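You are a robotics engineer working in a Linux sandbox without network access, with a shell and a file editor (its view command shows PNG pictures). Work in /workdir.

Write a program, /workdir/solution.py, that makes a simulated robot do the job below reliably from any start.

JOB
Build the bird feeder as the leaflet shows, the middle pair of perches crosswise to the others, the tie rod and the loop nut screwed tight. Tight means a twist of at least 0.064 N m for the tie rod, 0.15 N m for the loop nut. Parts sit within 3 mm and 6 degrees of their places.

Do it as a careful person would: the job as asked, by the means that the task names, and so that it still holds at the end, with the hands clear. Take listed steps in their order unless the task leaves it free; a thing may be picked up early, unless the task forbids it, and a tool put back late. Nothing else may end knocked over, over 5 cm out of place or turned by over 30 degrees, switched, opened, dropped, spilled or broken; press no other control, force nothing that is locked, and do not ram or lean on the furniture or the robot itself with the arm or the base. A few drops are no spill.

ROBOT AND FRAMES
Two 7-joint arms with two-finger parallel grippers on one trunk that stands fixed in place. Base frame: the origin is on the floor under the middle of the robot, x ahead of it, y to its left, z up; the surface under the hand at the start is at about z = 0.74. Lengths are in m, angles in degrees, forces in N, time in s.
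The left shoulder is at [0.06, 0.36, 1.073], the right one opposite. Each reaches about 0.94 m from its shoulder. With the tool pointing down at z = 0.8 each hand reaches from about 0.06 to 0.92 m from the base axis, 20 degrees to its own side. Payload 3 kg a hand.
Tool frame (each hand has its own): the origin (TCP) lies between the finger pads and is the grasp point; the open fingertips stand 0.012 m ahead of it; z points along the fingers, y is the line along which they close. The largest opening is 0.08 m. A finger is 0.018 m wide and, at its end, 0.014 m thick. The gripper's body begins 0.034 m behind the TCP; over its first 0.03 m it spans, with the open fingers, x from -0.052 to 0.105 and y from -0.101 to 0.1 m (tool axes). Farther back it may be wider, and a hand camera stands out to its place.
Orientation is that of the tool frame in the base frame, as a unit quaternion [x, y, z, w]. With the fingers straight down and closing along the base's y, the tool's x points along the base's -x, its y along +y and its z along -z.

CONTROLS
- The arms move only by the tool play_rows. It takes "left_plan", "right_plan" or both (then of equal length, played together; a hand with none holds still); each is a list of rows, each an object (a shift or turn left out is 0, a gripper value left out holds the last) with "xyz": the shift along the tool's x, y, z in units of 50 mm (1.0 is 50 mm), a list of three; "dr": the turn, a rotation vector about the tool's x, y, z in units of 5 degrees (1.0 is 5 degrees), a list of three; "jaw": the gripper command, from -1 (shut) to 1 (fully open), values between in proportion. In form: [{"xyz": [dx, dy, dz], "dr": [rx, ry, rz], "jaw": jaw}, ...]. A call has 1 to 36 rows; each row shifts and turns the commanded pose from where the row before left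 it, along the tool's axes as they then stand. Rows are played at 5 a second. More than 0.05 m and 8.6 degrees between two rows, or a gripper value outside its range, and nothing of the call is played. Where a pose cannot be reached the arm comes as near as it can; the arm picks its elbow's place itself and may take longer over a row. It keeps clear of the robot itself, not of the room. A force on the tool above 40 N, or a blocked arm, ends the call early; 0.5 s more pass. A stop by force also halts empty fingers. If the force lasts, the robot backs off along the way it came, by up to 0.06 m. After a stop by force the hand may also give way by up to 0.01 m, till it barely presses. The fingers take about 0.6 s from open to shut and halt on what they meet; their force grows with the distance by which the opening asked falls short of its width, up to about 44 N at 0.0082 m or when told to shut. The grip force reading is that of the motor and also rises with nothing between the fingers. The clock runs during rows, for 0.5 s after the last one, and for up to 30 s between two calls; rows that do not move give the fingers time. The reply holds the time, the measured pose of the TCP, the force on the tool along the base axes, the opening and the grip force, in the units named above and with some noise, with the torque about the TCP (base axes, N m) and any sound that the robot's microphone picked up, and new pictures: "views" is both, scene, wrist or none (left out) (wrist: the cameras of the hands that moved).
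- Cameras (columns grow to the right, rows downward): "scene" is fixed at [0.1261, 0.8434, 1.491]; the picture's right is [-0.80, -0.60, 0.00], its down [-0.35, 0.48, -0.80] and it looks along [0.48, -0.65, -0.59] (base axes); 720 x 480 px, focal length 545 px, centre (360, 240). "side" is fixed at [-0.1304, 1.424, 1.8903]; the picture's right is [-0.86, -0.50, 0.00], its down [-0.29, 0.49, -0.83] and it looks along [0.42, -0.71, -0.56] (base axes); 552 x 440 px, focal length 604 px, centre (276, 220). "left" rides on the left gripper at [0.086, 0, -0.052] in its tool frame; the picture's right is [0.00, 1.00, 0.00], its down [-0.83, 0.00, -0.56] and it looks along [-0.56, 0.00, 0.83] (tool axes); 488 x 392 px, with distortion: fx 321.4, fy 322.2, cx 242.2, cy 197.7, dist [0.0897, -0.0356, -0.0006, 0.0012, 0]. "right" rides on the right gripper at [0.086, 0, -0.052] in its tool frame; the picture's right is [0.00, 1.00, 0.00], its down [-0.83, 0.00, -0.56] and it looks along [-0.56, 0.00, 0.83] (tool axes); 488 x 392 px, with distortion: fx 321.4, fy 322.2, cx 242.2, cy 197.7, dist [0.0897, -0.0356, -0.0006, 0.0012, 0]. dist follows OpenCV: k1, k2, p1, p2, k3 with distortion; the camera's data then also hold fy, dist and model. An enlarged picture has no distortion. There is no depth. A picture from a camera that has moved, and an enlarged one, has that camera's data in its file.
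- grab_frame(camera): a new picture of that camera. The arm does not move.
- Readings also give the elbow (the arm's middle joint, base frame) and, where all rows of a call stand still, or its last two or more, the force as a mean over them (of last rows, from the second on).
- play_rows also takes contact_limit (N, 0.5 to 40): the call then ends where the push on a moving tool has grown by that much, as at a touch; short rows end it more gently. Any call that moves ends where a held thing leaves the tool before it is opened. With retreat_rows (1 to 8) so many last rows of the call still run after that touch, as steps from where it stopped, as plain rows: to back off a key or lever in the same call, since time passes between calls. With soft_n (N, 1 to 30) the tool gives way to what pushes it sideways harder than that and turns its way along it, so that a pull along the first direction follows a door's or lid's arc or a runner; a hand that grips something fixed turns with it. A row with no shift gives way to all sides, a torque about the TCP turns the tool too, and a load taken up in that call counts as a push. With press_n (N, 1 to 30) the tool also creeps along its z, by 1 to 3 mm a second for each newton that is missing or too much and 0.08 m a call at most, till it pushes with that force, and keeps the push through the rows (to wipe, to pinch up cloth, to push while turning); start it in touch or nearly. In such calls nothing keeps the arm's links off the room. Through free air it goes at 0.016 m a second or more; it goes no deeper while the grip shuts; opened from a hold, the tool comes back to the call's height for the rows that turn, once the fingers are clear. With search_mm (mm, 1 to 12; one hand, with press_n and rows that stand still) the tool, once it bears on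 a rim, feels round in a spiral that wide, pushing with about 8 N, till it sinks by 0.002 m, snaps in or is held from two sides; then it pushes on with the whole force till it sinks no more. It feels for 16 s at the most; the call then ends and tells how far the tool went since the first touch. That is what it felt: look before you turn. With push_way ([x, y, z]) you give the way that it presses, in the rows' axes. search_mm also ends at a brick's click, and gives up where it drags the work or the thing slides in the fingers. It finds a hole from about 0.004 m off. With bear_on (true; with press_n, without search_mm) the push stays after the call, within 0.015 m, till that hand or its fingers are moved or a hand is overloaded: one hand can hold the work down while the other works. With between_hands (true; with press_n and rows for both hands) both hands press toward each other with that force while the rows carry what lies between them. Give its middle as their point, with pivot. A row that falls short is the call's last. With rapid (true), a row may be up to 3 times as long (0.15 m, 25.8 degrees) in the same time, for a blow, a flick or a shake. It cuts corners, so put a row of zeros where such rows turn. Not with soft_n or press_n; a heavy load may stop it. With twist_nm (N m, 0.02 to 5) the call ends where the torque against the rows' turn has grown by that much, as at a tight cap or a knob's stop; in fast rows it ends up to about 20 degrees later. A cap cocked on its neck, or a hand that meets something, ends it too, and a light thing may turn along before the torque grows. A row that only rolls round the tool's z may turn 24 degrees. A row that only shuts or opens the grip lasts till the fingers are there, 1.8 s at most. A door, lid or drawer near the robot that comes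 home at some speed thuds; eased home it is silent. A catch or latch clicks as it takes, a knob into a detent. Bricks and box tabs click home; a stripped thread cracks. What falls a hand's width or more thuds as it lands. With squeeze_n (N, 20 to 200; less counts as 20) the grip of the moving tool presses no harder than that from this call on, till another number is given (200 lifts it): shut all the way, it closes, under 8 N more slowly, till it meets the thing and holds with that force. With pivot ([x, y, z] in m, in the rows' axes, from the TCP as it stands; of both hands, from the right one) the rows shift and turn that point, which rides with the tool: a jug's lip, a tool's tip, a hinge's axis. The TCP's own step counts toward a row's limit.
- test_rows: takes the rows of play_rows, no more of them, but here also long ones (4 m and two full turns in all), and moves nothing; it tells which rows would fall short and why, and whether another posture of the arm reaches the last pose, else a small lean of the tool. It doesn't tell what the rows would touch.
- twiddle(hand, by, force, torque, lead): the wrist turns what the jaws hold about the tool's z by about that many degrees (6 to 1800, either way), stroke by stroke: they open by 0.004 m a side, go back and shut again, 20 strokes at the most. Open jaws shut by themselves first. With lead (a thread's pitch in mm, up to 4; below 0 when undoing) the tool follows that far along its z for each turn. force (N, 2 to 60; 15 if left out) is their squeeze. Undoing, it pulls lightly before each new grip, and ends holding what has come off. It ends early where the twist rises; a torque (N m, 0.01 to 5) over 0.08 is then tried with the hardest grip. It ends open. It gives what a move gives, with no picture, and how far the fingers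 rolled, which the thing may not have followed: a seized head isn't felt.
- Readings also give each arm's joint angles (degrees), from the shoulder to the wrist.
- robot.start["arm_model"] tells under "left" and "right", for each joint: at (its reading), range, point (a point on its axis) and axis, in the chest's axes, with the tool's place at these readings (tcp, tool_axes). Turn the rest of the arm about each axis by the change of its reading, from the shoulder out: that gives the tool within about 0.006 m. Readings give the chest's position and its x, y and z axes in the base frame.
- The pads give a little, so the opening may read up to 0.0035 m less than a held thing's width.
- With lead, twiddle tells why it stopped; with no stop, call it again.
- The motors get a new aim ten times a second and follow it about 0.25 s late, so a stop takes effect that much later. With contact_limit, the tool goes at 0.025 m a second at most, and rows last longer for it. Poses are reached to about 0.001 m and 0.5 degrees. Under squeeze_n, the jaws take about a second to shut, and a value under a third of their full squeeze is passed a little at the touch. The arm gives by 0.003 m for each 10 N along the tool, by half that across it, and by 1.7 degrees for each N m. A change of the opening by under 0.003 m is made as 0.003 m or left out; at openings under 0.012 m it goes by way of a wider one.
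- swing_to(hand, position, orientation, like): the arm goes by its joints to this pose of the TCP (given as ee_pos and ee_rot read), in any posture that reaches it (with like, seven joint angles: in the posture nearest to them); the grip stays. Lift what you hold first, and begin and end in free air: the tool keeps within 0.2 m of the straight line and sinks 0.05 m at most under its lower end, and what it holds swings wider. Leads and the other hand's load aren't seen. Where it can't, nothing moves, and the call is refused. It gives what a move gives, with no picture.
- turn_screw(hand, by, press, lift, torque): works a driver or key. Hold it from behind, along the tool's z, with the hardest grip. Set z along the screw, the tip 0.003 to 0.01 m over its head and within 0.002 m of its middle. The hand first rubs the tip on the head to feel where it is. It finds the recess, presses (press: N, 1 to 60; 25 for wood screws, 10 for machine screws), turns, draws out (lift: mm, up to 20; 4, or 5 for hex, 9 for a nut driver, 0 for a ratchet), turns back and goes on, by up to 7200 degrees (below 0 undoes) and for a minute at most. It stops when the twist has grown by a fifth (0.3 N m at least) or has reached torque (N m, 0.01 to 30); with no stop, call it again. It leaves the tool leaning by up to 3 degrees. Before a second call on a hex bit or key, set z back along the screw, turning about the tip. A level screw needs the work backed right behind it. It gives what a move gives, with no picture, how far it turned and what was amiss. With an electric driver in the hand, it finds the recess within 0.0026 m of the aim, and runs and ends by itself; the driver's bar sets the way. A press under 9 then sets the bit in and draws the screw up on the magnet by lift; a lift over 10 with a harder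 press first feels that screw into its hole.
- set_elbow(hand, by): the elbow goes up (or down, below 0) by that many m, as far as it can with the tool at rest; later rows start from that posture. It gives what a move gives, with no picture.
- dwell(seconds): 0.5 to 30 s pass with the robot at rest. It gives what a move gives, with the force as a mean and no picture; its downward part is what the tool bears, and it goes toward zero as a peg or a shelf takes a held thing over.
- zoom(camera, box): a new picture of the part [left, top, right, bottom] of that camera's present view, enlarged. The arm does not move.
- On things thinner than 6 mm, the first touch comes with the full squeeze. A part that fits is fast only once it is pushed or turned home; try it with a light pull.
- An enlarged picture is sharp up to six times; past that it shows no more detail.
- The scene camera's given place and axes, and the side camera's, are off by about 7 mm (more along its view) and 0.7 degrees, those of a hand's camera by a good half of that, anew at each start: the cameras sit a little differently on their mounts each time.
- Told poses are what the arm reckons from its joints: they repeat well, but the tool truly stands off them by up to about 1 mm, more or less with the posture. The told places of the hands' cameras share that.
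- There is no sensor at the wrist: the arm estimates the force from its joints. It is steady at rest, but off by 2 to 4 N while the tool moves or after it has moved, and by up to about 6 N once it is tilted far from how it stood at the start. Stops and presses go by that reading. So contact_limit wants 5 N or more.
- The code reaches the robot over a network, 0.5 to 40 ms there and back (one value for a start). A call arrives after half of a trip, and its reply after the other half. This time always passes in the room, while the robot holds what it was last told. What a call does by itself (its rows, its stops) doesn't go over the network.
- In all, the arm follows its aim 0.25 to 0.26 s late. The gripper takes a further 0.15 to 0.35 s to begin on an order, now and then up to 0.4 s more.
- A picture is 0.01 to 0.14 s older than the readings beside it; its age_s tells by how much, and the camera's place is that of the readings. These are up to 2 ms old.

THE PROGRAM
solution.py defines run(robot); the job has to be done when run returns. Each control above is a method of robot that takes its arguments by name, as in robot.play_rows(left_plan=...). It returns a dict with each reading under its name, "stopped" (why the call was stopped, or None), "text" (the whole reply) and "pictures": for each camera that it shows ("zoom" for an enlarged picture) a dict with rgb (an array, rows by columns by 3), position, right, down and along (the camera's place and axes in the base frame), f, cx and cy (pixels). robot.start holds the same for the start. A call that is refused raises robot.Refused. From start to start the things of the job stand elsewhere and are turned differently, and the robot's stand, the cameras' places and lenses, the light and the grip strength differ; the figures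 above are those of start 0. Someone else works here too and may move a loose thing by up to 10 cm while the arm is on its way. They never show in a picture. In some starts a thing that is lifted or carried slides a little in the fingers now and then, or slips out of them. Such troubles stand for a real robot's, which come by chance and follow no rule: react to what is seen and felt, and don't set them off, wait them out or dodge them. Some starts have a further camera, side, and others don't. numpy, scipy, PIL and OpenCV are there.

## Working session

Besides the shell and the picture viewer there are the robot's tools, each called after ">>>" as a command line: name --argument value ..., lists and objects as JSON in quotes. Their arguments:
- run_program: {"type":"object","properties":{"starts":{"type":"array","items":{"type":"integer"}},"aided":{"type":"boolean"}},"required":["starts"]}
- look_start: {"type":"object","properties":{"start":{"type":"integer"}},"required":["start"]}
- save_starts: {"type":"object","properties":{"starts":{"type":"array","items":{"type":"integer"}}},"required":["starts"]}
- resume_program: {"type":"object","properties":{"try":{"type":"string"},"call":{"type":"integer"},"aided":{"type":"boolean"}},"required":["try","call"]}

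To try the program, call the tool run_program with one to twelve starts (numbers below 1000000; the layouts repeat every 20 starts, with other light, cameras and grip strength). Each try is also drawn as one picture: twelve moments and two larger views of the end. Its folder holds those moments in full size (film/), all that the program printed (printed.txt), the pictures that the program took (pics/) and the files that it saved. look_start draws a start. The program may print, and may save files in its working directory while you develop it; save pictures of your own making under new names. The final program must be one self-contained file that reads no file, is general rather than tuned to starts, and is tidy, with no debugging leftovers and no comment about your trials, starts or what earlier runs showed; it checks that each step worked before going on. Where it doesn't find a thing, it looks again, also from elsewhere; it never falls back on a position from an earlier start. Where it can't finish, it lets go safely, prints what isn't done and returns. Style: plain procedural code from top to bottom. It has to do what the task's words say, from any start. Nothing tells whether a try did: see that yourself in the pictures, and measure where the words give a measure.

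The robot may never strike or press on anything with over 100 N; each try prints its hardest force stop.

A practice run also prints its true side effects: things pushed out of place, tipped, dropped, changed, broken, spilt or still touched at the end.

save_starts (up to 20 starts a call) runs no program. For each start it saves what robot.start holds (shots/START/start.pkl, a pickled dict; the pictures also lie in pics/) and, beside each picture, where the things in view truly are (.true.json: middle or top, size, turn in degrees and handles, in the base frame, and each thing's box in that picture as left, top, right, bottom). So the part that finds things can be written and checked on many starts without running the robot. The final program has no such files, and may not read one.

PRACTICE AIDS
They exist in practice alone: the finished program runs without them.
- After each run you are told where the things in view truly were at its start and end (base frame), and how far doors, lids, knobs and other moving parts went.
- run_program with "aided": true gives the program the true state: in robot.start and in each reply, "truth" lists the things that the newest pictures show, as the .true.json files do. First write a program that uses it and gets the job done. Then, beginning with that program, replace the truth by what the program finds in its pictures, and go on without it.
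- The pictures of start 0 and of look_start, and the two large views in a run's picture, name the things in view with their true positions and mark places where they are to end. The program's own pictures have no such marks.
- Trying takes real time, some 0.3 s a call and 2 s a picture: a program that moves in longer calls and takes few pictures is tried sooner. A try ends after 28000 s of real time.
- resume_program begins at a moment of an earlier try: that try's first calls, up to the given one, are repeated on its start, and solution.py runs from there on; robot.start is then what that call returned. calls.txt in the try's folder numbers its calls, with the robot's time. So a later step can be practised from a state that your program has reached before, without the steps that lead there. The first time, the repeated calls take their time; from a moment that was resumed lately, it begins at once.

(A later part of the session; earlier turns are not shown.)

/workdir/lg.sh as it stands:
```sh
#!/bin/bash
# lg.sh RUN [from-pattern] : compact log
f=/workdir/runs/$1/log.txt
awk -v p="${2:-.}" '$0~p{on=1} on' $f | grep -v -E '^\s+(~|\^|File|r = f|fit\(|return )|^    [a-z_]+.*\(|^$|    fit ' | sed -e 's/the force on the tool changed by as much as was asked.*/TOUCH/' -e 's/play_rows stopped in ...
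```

>>> run_program --starts '[1,3,8,10]' --aided true

```text
start 1: the program ran to its end; ended at 514 s after 305 calls; force stops 0; side effects: none; picture: runs/021_start1/film.png
truly, at the start (base frame, m): feeder dish middle [0.61, -0.051, 0.75], turned 107.0 degrees; seed cone middle [0.396, 0.004, 0.754], turned -119.0 degrees; port block middle [0.381, 0.228, 0.759], turned 92.0 degrees; perch middle [0.376, -0.163, 0.746], turned -142.0 degrees; perch middle [0.571, -0.306, 0.761], turned -156.0 degrees; seed tube middle [0.472, 0.264, 0.765], turned 103.0 degrees; port block middle [0.526, 0.134, 0.759], turned -81.0 degrees; perch middle [0.586, -0.339, 0.761], turned -156.0 degrees; perch middle [0.601, -0.372, 0.761], turned -156.0 degrees; seed tube middle [0.514, 0.436, 0.765], turned -81.0 degrees; port block middle [0.651, 0.151, 0.759], turned 10.0 degrees; perch middle [0.615, -0.405, 0.761], turned -156.0 degrees; perch middle [0.63, -0.438, 0.761], turned -156.0 degrees; seed tube middle [0.65, 0.263, 0.765], turned 163.0 degrees; feeder roof middle [0.428, -0.299, 0.76], turned 85.0 degrees; tie rod middle [0.67, -0.471, 0.888], turned -66.0 degrees
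truly, at the end (base frame, m): feeder dish middle [0.607, -0.021, 0.75], turned 96.0 degrees; seed cone middle [0.607, -0.021, 0.774], turned 78.0 degrees; port block middle [0.606, -0.015, 0.776], turned -84.0 degrees; perch middle [0.376, -0.163, 0.746], turned -142.0 degrees; perch middle [0.571, -0.306, 0.761], turned -156.0 degrees; seed tube middle [0.472, 0.264, 0.765], turned 103.0 degrees; port block middle [0.526, 0.134, 0.759], turned -81.0 degrees; perch middle [0.586, -0.339, 0.761], turned -156.0 degrees; perch middle [0.601, -0.372, 0.761], turned -156.0 degrees; seed tube middle [0.514, 0.436, 0.765], turned -81.0 degrees; port block middle [0.651, 0.151, 0.759], turned 10.0 degrees; perch middle [0.612, -0.069, 0.766], turned -89.0 degrees; perch middle [0.63, -0.438, 0.761], turned -156.0 degrees; seed tube middle [0.65, 0.263, 0.765], turned 163.0 degrees; feeder roof middle [0.428, -0.299, 0.76], turned 85.0 degrees; tie rod middle [0.607, -0.021, 0.896], turned 155.0 degrees

start 3: the program ran to its end; ended at 578 s after 321 calls; force stops 0; side effects: bf perch2 is still touched; picture: runs/021_start3/film.png
truly, at the start (base frame, m): feeder dish middle [0.466, -0.001, 0.75], turned 169.0 degrees; seed cone middle [0.374, 0.168, 0.754], turned -45.0 degrees; port block middle [0.484, 0.239, 0.759], turned 27.0 degrees; perch middle [0.586, 0.11, 0.746], turned 87.0 degrees; perch middle [0.656, -0.13, 0.761], turned -162.0 degrees; seed tube middle [0.589, 0.207, 0.765], turned -101.0 degrees; port block middle [0.642, -0.014, 0.759], turned -178.0 degrees; perch middle [0.667, -0.164, 0.761], turned -162.0 degrees; perch middle [0.678, -0.198, 0.761], turned -162.0 degrees; seed tube middle [0.431, 0.353, 0.765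], turned 59.0 degrees; port block middle [0.677, 0.18, 0.759], turned -84.0 degrees; perch middle [0.69, -0.232, 0.761], turned -162.0 degrees; perch middle [0.652, -0.294, 0.746], turned -156.0 degrees; seed tube middle [0.713, 0.295, 0.765], turned -68.0 degrees; feeder roof middle [0.503, -0.244, 0.76], turned -160.0 degrees; tie rod middle [0.737, -0.304, 0.888], turned -72.0 degrees
truly, at the end (base frame, m): feeder dish middle [0.466, 0.002, 0.75], turned 161.0 degrees; seed cone middle [0.467, 0.002, 0.774], turned 70.0 degrees; port block middle [0.484, 0.239, 0.759], turned 27.0 degrees; perch middle [0.586, 0.11, 0.746], turned 87.0 degrees; perch middle [0.655, -0.13, 0.761], turned -161.0 degrees; seed tube middle [0.589, 0.207, 0.765], turned -101.0 degrees; port block middle [0.467, 0.002, 0.774], turned -109.0 degrees; perch middle [0.352, 0.58, 1.171], turned 1.0 degrees; perch middle [0.678, -0.198, 0.761], turned -161.0 degrees; seed tube middle [0.431, 0.353, 0.765], turned 59.0 degrees; port block middle [0.677, 0.18, 0.759], turned -84.0 degrees; perch middle [0.447, -0.055, 0.765], turned -109.0 degrees; perch middle [0.652, -0.294, 0.746], turned -156.0 degrees; seed tube middle [0.713, 0.295, 0.765], turned -68.0 degrees; feeder roof middle [0.503, -0.244, 0.76], turned -160.0 degrees; tie rod middle [0.466, 0.002, 0.896], turned -1.0 degrees

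start 8: the program ran to its end; ended at 476 s after 271 calls; force stops 0; side effects: bf perch3 is still touched; picture: runs/021_start8/film.png
truly, at the start (base frame, m): feeder dish middle [0.536, 0.006, 0.75], turned -94.0 degrees; seed cone middle [0.392, 0.416, 0.754], turned -45.0 degrees; port block middle [0.355, 0.032, 0.759], turned 100.0 degrees; perch middle [0.373, -0.103, 0.746], turned 63.0 degrees; perch middle [0.663, -0.112, 0.761], turned -180.0 degrees; seed tube middle [0.445, 0.25, 0.765], turned -152.0 degrees; port block middle [0.328, 0.157, 0.759], turned -11.0 degrees; perch middle [0.663, -0.148, 0.761], turned -180.0 degrees; perch middle [0.663, -0.184, 0.761], turned -180.0 degrees; seed tube middle [0.478, 0.409, 0.765], turned -172.0 degrees; port block middle [0.638, 0.233, 0.759], turned -68.0 degrees; perch middle [0.592, -0.227, 0.75], turned -177.0 degrees; perch middle [0.521, -0.448, 0.746], turned 5.0 degrees; seed tube middle [0.587, 0.336, 0.765], turned -14.0 degrees; feeder roof middle [0.498, -0.177, 0.76], turned 84.0 degrees; tie rod middle [0.685, -0.303, 0.888], turned -90.0 degrees
truly, at the end (base frame, m): feeder dish middle [0.528, -0.007, 0.75], turned -110.0 degrees; seed cone middle [0.527, -0.007, 0.774], turned -69.0 degrees; port block middle [0.355, 0.032, 0.759], turned 100.0 degrees; perch middle [0.373, -0.103, 0.746], turned 63.0 degrees; perch middle [0.663, -0.112, 0.761], turned -180.0 degrees; seed tube middle [0.445, 0.25, 0.765], turned -152.0 degrees; port block middle [0.528, -0.008, 0.774], turned 70.0 degrees; perch middle [0.663, -0.148, 0.761], turned -180.0 degrees; perch middle [0.564, 0.048, 0.776], turned 60.0 degrees; seed tube middle [0.478, 0.409, 0.765],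 turned -172.0 degrees; port block middle [0.638, 0.233, 0.759], turned -68.0 degrees; perch middle [0.592, -0.227, 0.75], turned -177.0 degrees; perch middle [0.521, -0.448, 0.746], turned 5.0 degrees; seed tube middle [0.587, 0.336, 0.765], turned -14.0 degrees; feeder roof middle [0.498, -0.177, 0.76], turned 84.0 degrees; tie rod middle [0.528, -0.007, 0.896], turned 103.0 degrees

start 10: the program ran to its end; ended at 840 s after 494 calls; force stops 0; side effects: bf perch3 on the floor; bf perch5 is still touched; picture: runs/021_start10/film.png
truly, at the start (base frame, m): feeder dish middle [0.49, 0.061, 0.75], turned -2.0 degrees; seed cone middle [0.495, 0.337, 0.754], turned -92.0 degrees; port block middle [0.63, 0.315, 0.759], turned 71.0 degrees; perch middle [0.624, -0.005, 0.746], turned 156.0 degrees; perch middle [0.707, -0.125, 0.761], turned -177.0 degrees; seed tube middle [0.618, 0.492, 0.765], turned 63.0 degrees; port block middle [0.499, 0.431, 0.759], turned 91.0 degrees; perch middle [0.745, -0.164, 0.757], turned -141.0 degrees; perch middle [0.703, -0.218, 0.761], turned -164.0 degrees; seed tube middle [0.482, 0.25, 0.765], turned 156.0 degrees; port block middle [0.72, 0.15, 0.759], turned -175.0 degrees; perch middle [0.713, -0.252, 0.761], turned -164.0 degrees; perch middle [0.723, -0.287, 0.761], turned -164.0 degrees; seed tube middle [0.743, 0.352, 0.765], turned -158.0 degrees; feeder roof middle [0.542, -0.209, 0.76], turned -165.0 degrees; tie rod middle [0.758, -0.325, 0.888], turned -74.0 degrees
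truly, at the end (base frame, m): feeder dish middle [0.46, -0.128, 0.75], turned -142.0 degrees; seed cone middle [0.461, -0.128, 0.774], turned 1.0 degrees; port block middle [0.63, 0.315, 0.759], turned 71.0 degrees; perch middle [0.624, -0.005, 0.746], turned 156.0 degrees; perch middle [0.707, -0.125, 0.761], turned -177.0 degrees; seed tube middle [0.618, 0.492, 0.765], turned 63.0 degrees; port block middle [0.45, -0.113, 0.859], turned 162.0 degrees; perch middle [0.422, -0.081, 0.765], turned 128.0 degrees; perch middle [-0.3, 0.282, 0.006], turned 179.0 degrees; seed tube middle [0.456, -0.125, 0.816], turned 128.0 degrees; port block middle [0.46, -0.129, 0.774], turned 128.0 degrees; perch middle [0.498, -0.177, 0.765], turned -52.0 degrees; perch middle [0.348, 0.58, 1.177], turned 4.0 degrees; seed tube middle [0.743, 0.352, 0.765], turned -158.0 degrees; feeder roof middle [0.555, -0.229, 0.76], turned -142.0 degrees; tie rod middle [0.46, -0.128, 0.896], turned -21.0 degrees
```

```bash
cd /workdir && for s in 1 3 8; do echo "=== $s"; ./lg.sh 021_start$s 'STEP 3' 150 | grep -v checkpoint | head -42; done
```

```text
=== 1
[347s c191 v39] STEP 3 perch
[355s c195 v40]   looked perch [('perch', 0.76, 'err [ 1.3 -0.2 -1.2] lean 2.0/2 yaw -156.1/-156.0'), ('perch', 0.83, 'err [ 0.7 -0.3 -0.8] lean 2.0/2
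[362s c198 v41]   sharpen right perch err [-0.3 -0.7  0.8] lean 2.6/2 yaw -156.1/-156.0
[369s c203 v41]   grasp right perch 0.013
[372s c205 v42]   hold err [-1.7 -1.3  2.6] lean 2.2/2 yaw -156.0/-156.0
[375s c208 v43]   hold err [ 0.7 -2.4  2.2] lean 4.1/4 yaw -85.3/-85.0
[375s c208 v43]   support err [ 0.2 -1.3  0.1] lean 0.0/0 yaw 94.6/-85.0
[376s c210 v44]   hold err [ 0.6 -4.2  5.2] lean 0.1/12 yaw -84.6/-84.0
[376s c210 v44]   support err [-0.  -1.5  0.3] lean 0.0/1 yaw 94.9/-85.0
[381s c217 v44]   ! row 4 (right hand): TOUCH
[383s c218 v44]   ! row 3 (right hand): TOUCH
[384s c218 v44]   descend False [ 0.9 -0.7  9.6] [0.8, 0.9, -0.7]
[384s c218 v44] PRINT Fitting the perch: the perch doesn't go into its seat.
[396s c224 v46]   located err [-0.3  0.2  0. ] lean 0.0/0 yaw 4.8/95.0
[396s c225 v47]   hold err [-0.7  0.1  5.7] lean 53.8/37 yaw 0.6/1.0
[403s c228 v47]   ! row 3 (right hand): TOUCH
[404s c229 v47]   ! row 1 (right hand): TOUCH
[405s c229 v47] PRINT Fitting the perch: the perch has met something on its way down.
[417s c235 v49]   located err [0.1 0.3 0. ] lean 0.0/0 yaw 4.5/95.0
[417s c236 v50]   hold err [1.9 0.4 8.4] lean 57.8/29 yaw 1.6/1.0
[425s c240 v51]   hold err [ 1.1 -8.4  4.6] lean 1.0/29 yaw -86.1/-86.0
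[425s c240 v51]   support err [ 0.2 -1.   0.1] lean 0.0/0 yaw 95.0/-85.0
[426s c242 v52]   hold err [  1.5 -11.    4.5] lean 5.5/38 yaw -85.1/-87.0
[426s c242 v52]   support err [ 0.  -1.1 -0.2] lean 0.0/0 yaw 94.9/-85.0
[427s c244 v53]   hold err [  2.1 -13.6   4.5] lean 1.5/45 yaw -84.1/-87.0
[427s c244 v53]   support err [-1.  -4.4  1.8] lean 0.0/0 yaw 95.2/-85.0
[433s c251 v53]   ! row 5 (right hand): TOUCH
[434s c252 v53]   ! row 5 (right hand): TOUCH
[436s c253 v53]   ! row 3 (right hand): TOUCH
[437s c253 v53]   descend False [0.6 1.7 3.5] [2.2, 0.7, 0.3]
[437s c253 v53] PRINT Fitting the perch: the perch doesn't go into its seat.
[450s c259 v55]   located err [ 0.1 -0.4  0. ] lean 0.0/0 yaw 5.6/94.0
[450s c260 v56]   hold err [ 8.7  0.4 13.6] lean 53.4/8 yaw 1.1/0.0
[458s c264 v57]   hold err [  2.  -19.7   1.9] lean 0.6/50 yaw -84.7/-87.0
[458s c264 v57]   support err [ 1.  -3.  -0.6] lean 0.0/6 yaw 94.7/-86.0
[459s c266 v58]   hold err [  2.6 -19.4   1.3] lean 0.2/50 yaw -85.3/-88.0
[459s c266 v58]   support err [ 0.9 -1.4 -0. ] lean 0.0/7 yaw 95.3/-85.0
[459s c268 v59]   hold err [  2.6 -19.7   2.4] lean 1.5/50 yaw -84.5/-88.0
[459s c268 v59]   support err [ 1.4 -1.8  1.3] lean 0.0/8 yaw 96.3/-84.0
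[467s c275 v59]   descend True [ 0.4 -0.   0.5] [0.5, 1.5, -1.2]
[471s c279 v60]   seated False err [  2.7 -14.2   5. ] lean 6.1/50 yaw -86.5/-89.0
[471s c279 v60] PRINT Fitting the perch: the perch doesn't sit right.
=== 3
[435s c225 v49] STEP 3 perch
[440s c228 v50]   looked perch [('perch', 0.72, 'err [-0.7  0.3 -0.9] lean 2.1/2 yaw -161.9/-162.0'), ('perch', 0.7, 'err [-0.8 -0.3 -0.5] lean 2.0/2 
[448s c231 v51]   sharpen right perch err [-0.6 -1.2  0.2] lean 1.4/2 yaw -161.3/-162.0
[454s c235 v51]   grasp right perch 0.0131
[456s c237 v52]   hold err [-1.3 -0.5  0.3] lean 1.2/2 yaw -161.6/-162.0
[462s c241 v53]   hold err [-0.4 -1.2  0.3] lean 0.4/1 yaw -108.9/-109.0
[462s c241 v53]   support err [-0.5 -0.1  0.1] lean 0.0/0 yaw 71.2/-109.0
[468s c248 v53]   ! row 2 (right hand): TOUCH
[469s c249 v53]   ! row 3 (right hand): TOUCH
[470s c249 v53]   descend False [-0.1 -0.4  9.7] [-1.1, -0.5, 0.5]
[470s c249 v53] PRINT Fitting the perch: the perch doesn't go into its seat.
[482s c256 v55]   located err [0.1 0.1 0. ] lean 0.0/0 yaw -19.4/161.0
[482s c257 v56]   hold err [-0.7  0.2  0.5] lean 20.8/20 yaw -180.0/179.0
[491s c262 v57]   hold err [-0.2 -1.1  0.5] lean 0.2/0 yaw -109.4/-110.0
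[491s c262 v57]   support err [0.3 0.1 0.2] lean 0.0/0 yaw 71.3/-109.0
[498s c269 v57]   descend True [-0.1 -0.1  0.7] [0.0, -0.2, 0.5]
[503s c273 v58]   seated True err [-0.3 -1.4  1.2] lean 4.5/5 yaw -108.7/-109.0
[503s c273 v58] STEP 4 perch
[511s c277 v59]   looked perch [('perch', 0.82, 'err [ 0.3 -0.1 -0.9] lean 2.1/2 yaw -160.9/-162.0'), ('perch', 0.81, 'err [-0.3  0.3 -0.7] lean 2.1/2
[525s c282 v60]   sharpen left perch err [-0.5 -0.1  0.7] lean 2.9/2 yaw -162.0/-162.0
[532s c288 v60]   grasp left perch 0.013
[535s c290 v61]   hold err [0.2 0.8 1.8] lean 4.5/2 yaw -161.2/-161.0
[536s c292 v61] PRINT Fitting the perch: a swing was refused: it found no way there; nothing moved.
[546s c298 v63]   located err [ 0.2 -0.2  0. ] lean 0.0/0 yaw -18.4/161.0
[546s c299 v64]   hold err [ 0.2  0.1 -1.2] lean 58.6/59 yaw 1.2/2.0
[554s c303 v65]   hold err [0.6 0.4 0.8] lean 1.1/0 yaw 71.2/72.0
[554s c303 v65]   support err [ 0.1  0.5 -0.1] lean 0.0/0 yaw 70.6/-109.0
[555s c305 v66]   hold err [-0.1  0.   3. ] lean 1.0/1 yaw 71.2/72.0
[555s c305 v66]   support err [-0.2  0.4 -0.4] lean 0.0/0 yaw 70.6/-109.0
[560s c312 v66]   ! row 4 (left hand): TOUCH
[562s c313 v66]   ! row 2 (left hand): TOUCH
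[563s c313 v66]   descend False [-0.   0.6  3.5] [-2.7, 0.9, 4.6]
[563s c313 v66] PRINT Fitting the perch: the perch doesn't go into its seat.
[575s c319 v68] PRINT Fitting the perch: the feeder isn't where it was seen.
[575s c319 v68] PRINT Fitting the perch: no camera can be brought to look there.
[575s c319 v68] PRINT Fitting the perch: no camera can be brought to look there.
[575s c319 v68] PRINT Fitting the perch: no camera can be brought to look there.
[575s c319 v68] PRINT Fitting the perch: no camera can be brought to look there.
[575s c319 v68] PRINT Stopped, as the perch can't be fitted. Not fitted: perch, tube, block, perch, perch, tube, block, perch, perch, tube, roof, nut.
[575s c320 v69]   hold err [ 0.  -0.1  0.5] lean 61.1/55 yaw 0.0/1.0
[575s c320 v69] PRINT The left hand stays where it is: there is no way to put the perch down.
=== 8
[344s c185 v38] STEP 3 perch
[353s c189 v39]   looked perch [('perch', 0.59, 'err [ 0.2  1.5 -1.1] lean 2.1/2 yaw 179.5/-180.0'), ('perch', 0.74, 'err [ 0.   1.1 -0.7] lean 2.0/2 
[366s c195 v40]   sharpen left perch err [-0.3  0.5  0.3] lean 5.0/2 yaw -179.8/-180.0
[374s c199 v40]   grasp left perch 0.0131
[377s c201 v41]   hold err [-0.3  1.   3.1] lean 4.6/4 yaw -179.6/-179.0
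[378s c203 v41] PRINT Fitting the perch: a swing was refused: it found no way there; nothing moved.
[389s c209 v43]   located err [ 0.  -0.2 -0. ] lean 0.0/0 yaw -19.3/-110.0
[389s c210 v44]   hold err [-0.8  0.6  0.3] lean 53.7/53 yaw 0.5/0.0
[397s c214 v45]   hold err [0.5 2.2 4. ] lean 6.7/0 yaw 70.7/71.0
[397s c214 v45]   support err [-0.1  0.  -0.1] lean 0.0/0 yaw 70.7/70.0
[398s c216 v46]   hold err [0.9 2.1 3.7] lean 0.6/7 yaw 70.8/71.0
[398s c216 v46]   support err [-0.1  1.   0.1] lean 0.0/0 yaw 70.7/71.0
[399s c218 v47]   hold err [1.1 1.9 2.7] lean 1.3/7 yaw 70.3/71.0
[399s c218 v47]   support err [-0.1  1.   0. ] lean 0.0/0 yaw 70.8/71.0
[404s c225 v47]   ! row 4 (left hand): TOUCH
[406s c226 v47]   ! row 4 (left hand): TOUCH
[407s c226 v47]   descend False [0.4 0.8 9.1] [1.1, 1.3, 3.0]
[407s c226 v47] PRINT Fitting the perch: the perch doesn't go into its seat.
[418s c232 v49]   located err [-0.1 -0.4 -0. ] lean 0.1/0 yaw -18.5/-110.0
[418s c233 v50]   hold err [0. 0. 4.] lean 55.5/44 yaw -0.2/0.0
[426s c237 v51]   hold err [1.4 3.5 4.1] lean 5.4/11 yaw 72.2/72.0
[426s c237 v51]   support err [0.5 0.3 0.1] lean 0.1/0 yaw 70.6/70.0
[427s c239 v52]   hold err [1.2 3.5 5.3] lean 2.0/16 yaw 69.8/70.0
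[427s c239 v52]   support err [0.2 0.9 0.3] lean 0.1/0 yaw 70.6/70.0
[428s c241 v53]   hold err [1.4 3.5 6.1] lean 0.6/14 yaw 70.9/71.0
[428s c241 v53]   support err [0.1 0.8 0. ] lean 0.1/0 yaw 70.6/70.0
[435s c248 v53]   ! row 3 (left hand): TOUCH
[436s c249 v53]   ! row 3 (left hand): TOUCH
[437s c249 v53]   descend False [ 0.5  0.4 10.1] [0.4, 1.9, 2.3]
[437s c249 v53] PRINT Fitting the perch: the perch doesn't go into its seat.
[448s c255 v55]   located err [ 0.1  0.  -0. ] lean 4.7/0 yaw -22.3/-110.0
[448s c256 v56]   hold err [-0.   0.2  5.7] lean 61.1/40 yaw 0.4/0.0
[455s c259 v56]   ! row 3 (left hand): TOUCH
[458s c260 v56] PRINT Fitting the perch: the perch has met something on its way down.
[468s c266 v58]   located err [ -0.   -7.9 -10. ] lean 90.0/0 yaw -12.2/-110.0
[468s c267 v59]   hold err [0.9 1.  2.4] lean 38.4/29 yaw 0.6/0.0
[476s c271 v60]   hold err [0.6 2.  1.7] lean 2.3/10 yaw 59.7/60.0
[476s c271 v60] PRINT Traceback (most recent call last):
ValueError: Non-positive determinant (left-handed or null coordinate frame) in rotation matrix 0: [[ 0. -0.  0.]
 [-0.  0.  0.]
 [ 0.  0.  0.]].
```

```bash
cd /workdir && ls && wc -l src/*
```

```text
__pycache__
build.sh
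bundle.py
dev.py
dims.py
e1.py
e2.py
ed.py
kin0.py
lg.sh
lib0.py
meas.py
mk.py
mont.py
ov.py
pics
runs
shots
solution.py
src
start0
t1.py
t10.py
t11.py
t12.py
t13.py
t14.py
t15.py
t16.py
t2.py
t3.py
t4.py
t5.py
t6.py
t7.py
t8.py
t9.py
tail.py
v
vw.py
    76 src/10_geometry.py
    42 src/20_shapes.py
   108 src/30_parts.py
    45 src/40_hand.py
   220 src/42_arms.py
   136 src/45_moves.py
   159 src/50_edges.py
   285 src/55_find.py
   227 src/60_look.py
   269 src/70_handle.py
   522 src/80_build.py
  2089 total
```

```bash
cd /workdir && ./lg.sh 021_start10 'STEP 3' 200 | head -150
```

```text
[416s c218 v43] STEP 3 perch
[420s c221 v44]   looked perch [('perch', 0.48, 'err [0.3 4.7 7. ] lean 90.0/9 yaw -179.6/-177.0'), ('perch', 0.78, 'err [-0.6  0.5 -0.2] lean 14.9/15 yaw -141.5/-141.0')]
[427s c224 v45]   sharpen right perch err [-0.3 -0.1  0.8] lean 14.9/15 yaw -141.6/-141.0
[433s c228 v45]   grasp right perch 0.0132
[436s c230 v46]   hold err [-0.3 -0.   1.7] lean 15.0/15 yaw -141.4/-141.0
[442s c234 v47]   hold err [-1.2 -0.8  0.7] lean 0.4/1 yaw -143.7/-143.0
[442s c234 v47]   support err [-0.1 -0.4  0.6] lean 0.0/0 yaw 36.4/-143.0
[448s c241 v47]   ! row 3 (right hand): TOUCH
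[451s c242 v47]   descend True [ 0.2 -0.2  0.5] [-0.1, 1.7, 2.0]
[456s c246 v48]   seated True err [-1.6 -0.2  2. ] lean 4.1/5 yaw -143.5/-143.0
[456s c246 v48] checkpoint s4 cpu 65 real 496
[456s c246 v48] STEP 4 perch
[467s c251 v49]   looked perch [('perch', 0.68, 'err [ 0.3  0.1 -0.8] lean 1.8/2 yaw -163.9/-164.0'), ('perch', 0.69, 'err [ 0.6  0.9 -1.1] lean 1.8/2 yaw -163.7/-164.0'), ('perch', 0.72, 'err [ 0.7 -
[474s c255 v50]   feeder err [-0.2  0.4 -0. ] lean 0.0/0 yaw 36.7/-53.0
[488s c265 v51]   feeder err [-0.2  1.  -0. ] lean 0.0/0 yaw -52.2/-142.0
[488s c265 v51]   turned 90 err [-0.2  1.  -0. ] lean 0.0/0 yaw -52.2/-142.0
[494s c268 v52]   sharpen right perch err [-0.1 -0.2  0.1] lean 1.6/2 yaw -164.1/-164.0
[500s c272 v52]   grasp right perch 0.0132
[502s c274 v53]   hold err [-0.6 -0.5  0.5] lean 1.5/2 yaw -164.4/-164.0
[508s c277 v54]   hold err [ 1.  -0.1  1.1] lean 0.4/0 yaw -52.5/-52.0
[508s c277 v54]   support err [0.2 0.1 0.3] lean 0.0/0 yaw -52.4/128.0
[515s c284 v54]   descend True [-0.  -0.6  0.4] [-0.9, 1.6, 3.9]
[520s c288 v55]   seated True err [0.6 0.  1.1] lean 4.6/5 yaw -53.1/-53.0
[520s c288 v55] checkpoint s5 cpu 72 real 561
[520s c288 v55] STEP 5 tube
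[526s c291 v56]   looked tube [('tube', 0.74, 'err [0.1 0.1 0.7] lean 0.2/0 yaw 65.5/156.0')]
[531s c294 v57]   sharpen left tube err [ 0.2 -0.1  0.2] lean 0.0/0 yaw -114.4/156.0
[538s c298 v57]   grasp left tube 0.0501
[541s c300 v58]   hold err [-0.4  0.8 -0. ] lean 0.7/0 yaw -114.1/156.0
[545s c304 v59]   hold err [ 0.4 -0.1 -0.1] lean 0.9/1 yaw -142.5/128.0
[545s c305 v60]   rod top [0.4899 0.0555 1.0408] axis [0.4906 0.0557]
[556s c308 v61]   hold err [ 0.1  0.1 -0.1] lean 0.1/0 yaw -142.2/128.0
[556s c308 v61]   support err [-0.9  0.1  0.3] lean 0.0/0 yaw -53.1/127.0
[557s c310 v62]   hold err [0.9 0.9 0.2] lean 0.3/0 yaw -143.1/127.0
[557s c310 v62]   support err [-0.7  0.1  0.1] lean 0.0/0 yaw -53.2/127.0
[564s c317 v62]   descend True [ 0.4 -0.1 -0. ] [3.3, 0.5, -1.6]
[568s c321 v63]   seated True err [-0.4  0.5  0.3] lean 0.1/0 yaw -52.8/127.0
[568s c321 v63] checkpoint s6 cpu 75 real 617
[568s c321 v63] STEP 6 block
[572s c324 v64]   looked block [('block', 0.45, 'err [-0.2 -0.2 -0.1] lean 0.1/0 yaw 90.2/91.0')]
[577s c327 v65]   sharpen left block err [ 0.1 -0.3 -0.1] lean 0.1/0 yaw 90.4/91.0
[584s c331 v65]   grasp left block 0.0579
[586s c333 v66]   hold err [-0.4 -0.1 -0. ] lean 0.2/0 yaw 90.3/91.0
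[590s c337 v67]   hold err [-0.3 -0.2  0.2] lean 0.1/0 yaw 37.2/37.0
[590s c338 v68]   rod top [0.4906 0.0543 1.0411] axis [0.4897 0.0557]
[600s c341 v69]   hold err [-0.5  0.1  0.4] lean 0.5/1 yaw 37.2/37.0
[600s c341 v69]   support err [-0.   0.1  0.8] lean 0.0/0 yaw -52.7/127.0
[606s c348 v69]   descend True [ 0.3 -0.1  0.3] [3.0, -1.1, -0.4]
[611s c352 v70]   seated True err [-0.2 -0.5 -0. ] lean 0.1/0 yaw 37.4/37.0
[611s c352 v70] checkpoint s7 cpu 78 real 674
[611s c352 v70] STEP 7 perch
[622s c357 v71]   looked perch [('perch', 0.87, 'err [ 0.4  1.1 -1.1] lean 1.9/2 yaw -163.5/-164.0')]
[627s c360 v72]   sharpen right perch err [-0.   0.7  0.1] lean 1.7/2 yaw -163.8/-164.0
[634s c364 v72]   grasp right perch 0.0132
[636s c366 v73]   hold err [-0.5 -0.2  0.6] lean 1.4/2 yaw -164.3/-164.0
[645s c370 v74]   hold err [-0.8 -1.1  0.7] lean 0.4/0 yaw -142.6/-142.0
[645s c370 v74]   support err [-0.1 -0.7  0.3] lean 0.0/0 yaw 37.2/37.0
[652s c377 v74]   descend True [-0.4 -0.4  0.7] [0.5, 2.6, 0.5]
[657s c381 v75]   seated False err [-2.  -1.3  3. ] lean 2.8/5 yaw -142.6/-142.0
[657s c381 v75] PRINT Fitting the perch: the perch doesn't sit right.
[657s c381 v75] checkpoint h1 cpu 82 real 720
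[657s c381 v75] PRINT Looking from elsewhere: the right arm finds no clear way
[670s c387 v77]   located err [-0.5  0.5 -0. ] lean 0.0/0 yaw -53.0/-142.0
[670s c387 v77]   at place (0.83, 'err [-0.6 -0.2 -0.6] lean 6.4/5 yaw -142.8/-142.0')
[670s c387 v77]   seated False err [-0.5 -0.2 -0.6] lean 7.5/5 yaw -142.6/-142.0
[676s c391 v78]   sharpen left perch err [-0.3 -0.5 -0.7] lean 8.3/5 yaw -142.6/-142.0
[684s c397 v78]   grasp left perch 0.0132
[686s c399 v79]   hold err [ 0.7 -0.3 -2.8] lean 7.7/7 yaw -142.5/-142.0
[694s c404 v80]   hold err [-0.1  0.7  0.7] lean 0.8/2 yaw 37.0/38.0
[694s c404 v80]   support err [-0.1  0.3 -0.2] lean 0.0/0 yaw 37.7/38.0
[695s c406 v81]   hold err [-0.1  0.1  0.6] lean 0.4/1 yaw 37.6/38.0
[695s c406 v81]   support err [ 0.3  0.2 -0.4] lean 0.1/0 yaw 37.6/38.0
[702s c413 v81]   descend True [ 0.6 -0.4  0.5] [1.5, 0.6, 3.8]
[708s c417 v82]   seated True err [0.4 0.4 0.9] lean 3.7/5 yaw 37.5/37.0
[708s c417 v82] checkpoint s8 cpu 88 real 776
[708s c417 v82] STEP 8 perch
[718s c421 v83]   looked perch [('perch', 0.83, 'err [ 0.3  0.2 -0.7] lean 2.0/2 yaw -164.6/-164.0')]
[723s c424 v84]   sharpen right perch err [0.1 0.5 0.1] lean 1.7/2 yaw -164.4/-164.0
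[728s c427 v84]   grasp right perch 0.0066
[731s c429 v85]   hold err [0.4 0.5 1.2] lean 2.9/2 yaw -164.9/-164.0
[742s c435 v85]   put down right
[751s c440 v86]   looked perch [('perch', 0.64, 'err [ 0.1 -0.9 -0.1] lean 12.8/13 yaw -89.3/-89.0')]
[760s c444 v87]   sharpen right perch err [ 0.  -0.5  0.6] lean 13.0/13 yaw -89.1/-89.0
[767s c448 v87]   grasp right perch 0.0132
[769s c450 v88]   hold err [ 0.7 -0.6  1.1] lean 13.1/13 yaw -90.0/-90.0
[778s c455 v89]   hold err [-0.5 -0.   0.6] lean 0.5/0 yaw -142.6/-142.0
[778s c455 v89]   support err [0.5 0.5 0.4] lean 0.1/0 yaw 36.6/37.0
[786s c462 v89]   descend True [ 0.4 -0.2  0.4] [1.4, 1.1, 3.2]
[791s c466 v90]   seated False err [-2.5 -1.   3.5] lean 2.7/5 yaw -143.2/-143.0
[791s c466 v90] PRINT Fitting the perch: the perch doesn't sit right.
[791s c466 v90] checkpoint h2 cpu 95 real 856
[803s c472 v92]   located err [-0.2  0.8 -0. ] lean 2.5/0 yaw -52.9/-143.0
[803s c472 v92]   at place (0.82, 'err [-1.4  2.2  1.6] lean 11.2/5 yaw -142.7/-143.0')
[803s c472 v92]   seated False err [-1.6  1.8  0.6] lean 12.2/5 yaw -143.1/-143.0
[810s c477 v93]   sharpen left perch err [-1.2  1.1 -0.6] lean 11.8/5 yaw -143.1/-143.0
[816s c481 v93]   grasp left perch 0.0132
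[819s c483 v94]   hold err [-0.   0.4  0.3] lean 12.2/9 yaw -143.4/-143.0
[822s c486 v95]   hold err [ 0.1 -0.2 -2. ] lean 1.0/4 yaw -142.0/-142.0
[822s c486 v95] PRINT Fitting the perch: the block isn't where it was seen.
[822s c486 v95] checkpoint h3 cpu 99 real 888
[825s c489 v95]   ! swing_to  heard: thud, thud
[840s c494 v97] PRINT Traceback (most recent call last):
                             frame[:3, :3], others)
IndexError: index -1 is out of bounds for axis 0 with size 0
[840s c494 v97] checkpoint fail cpu 105 real 921
```

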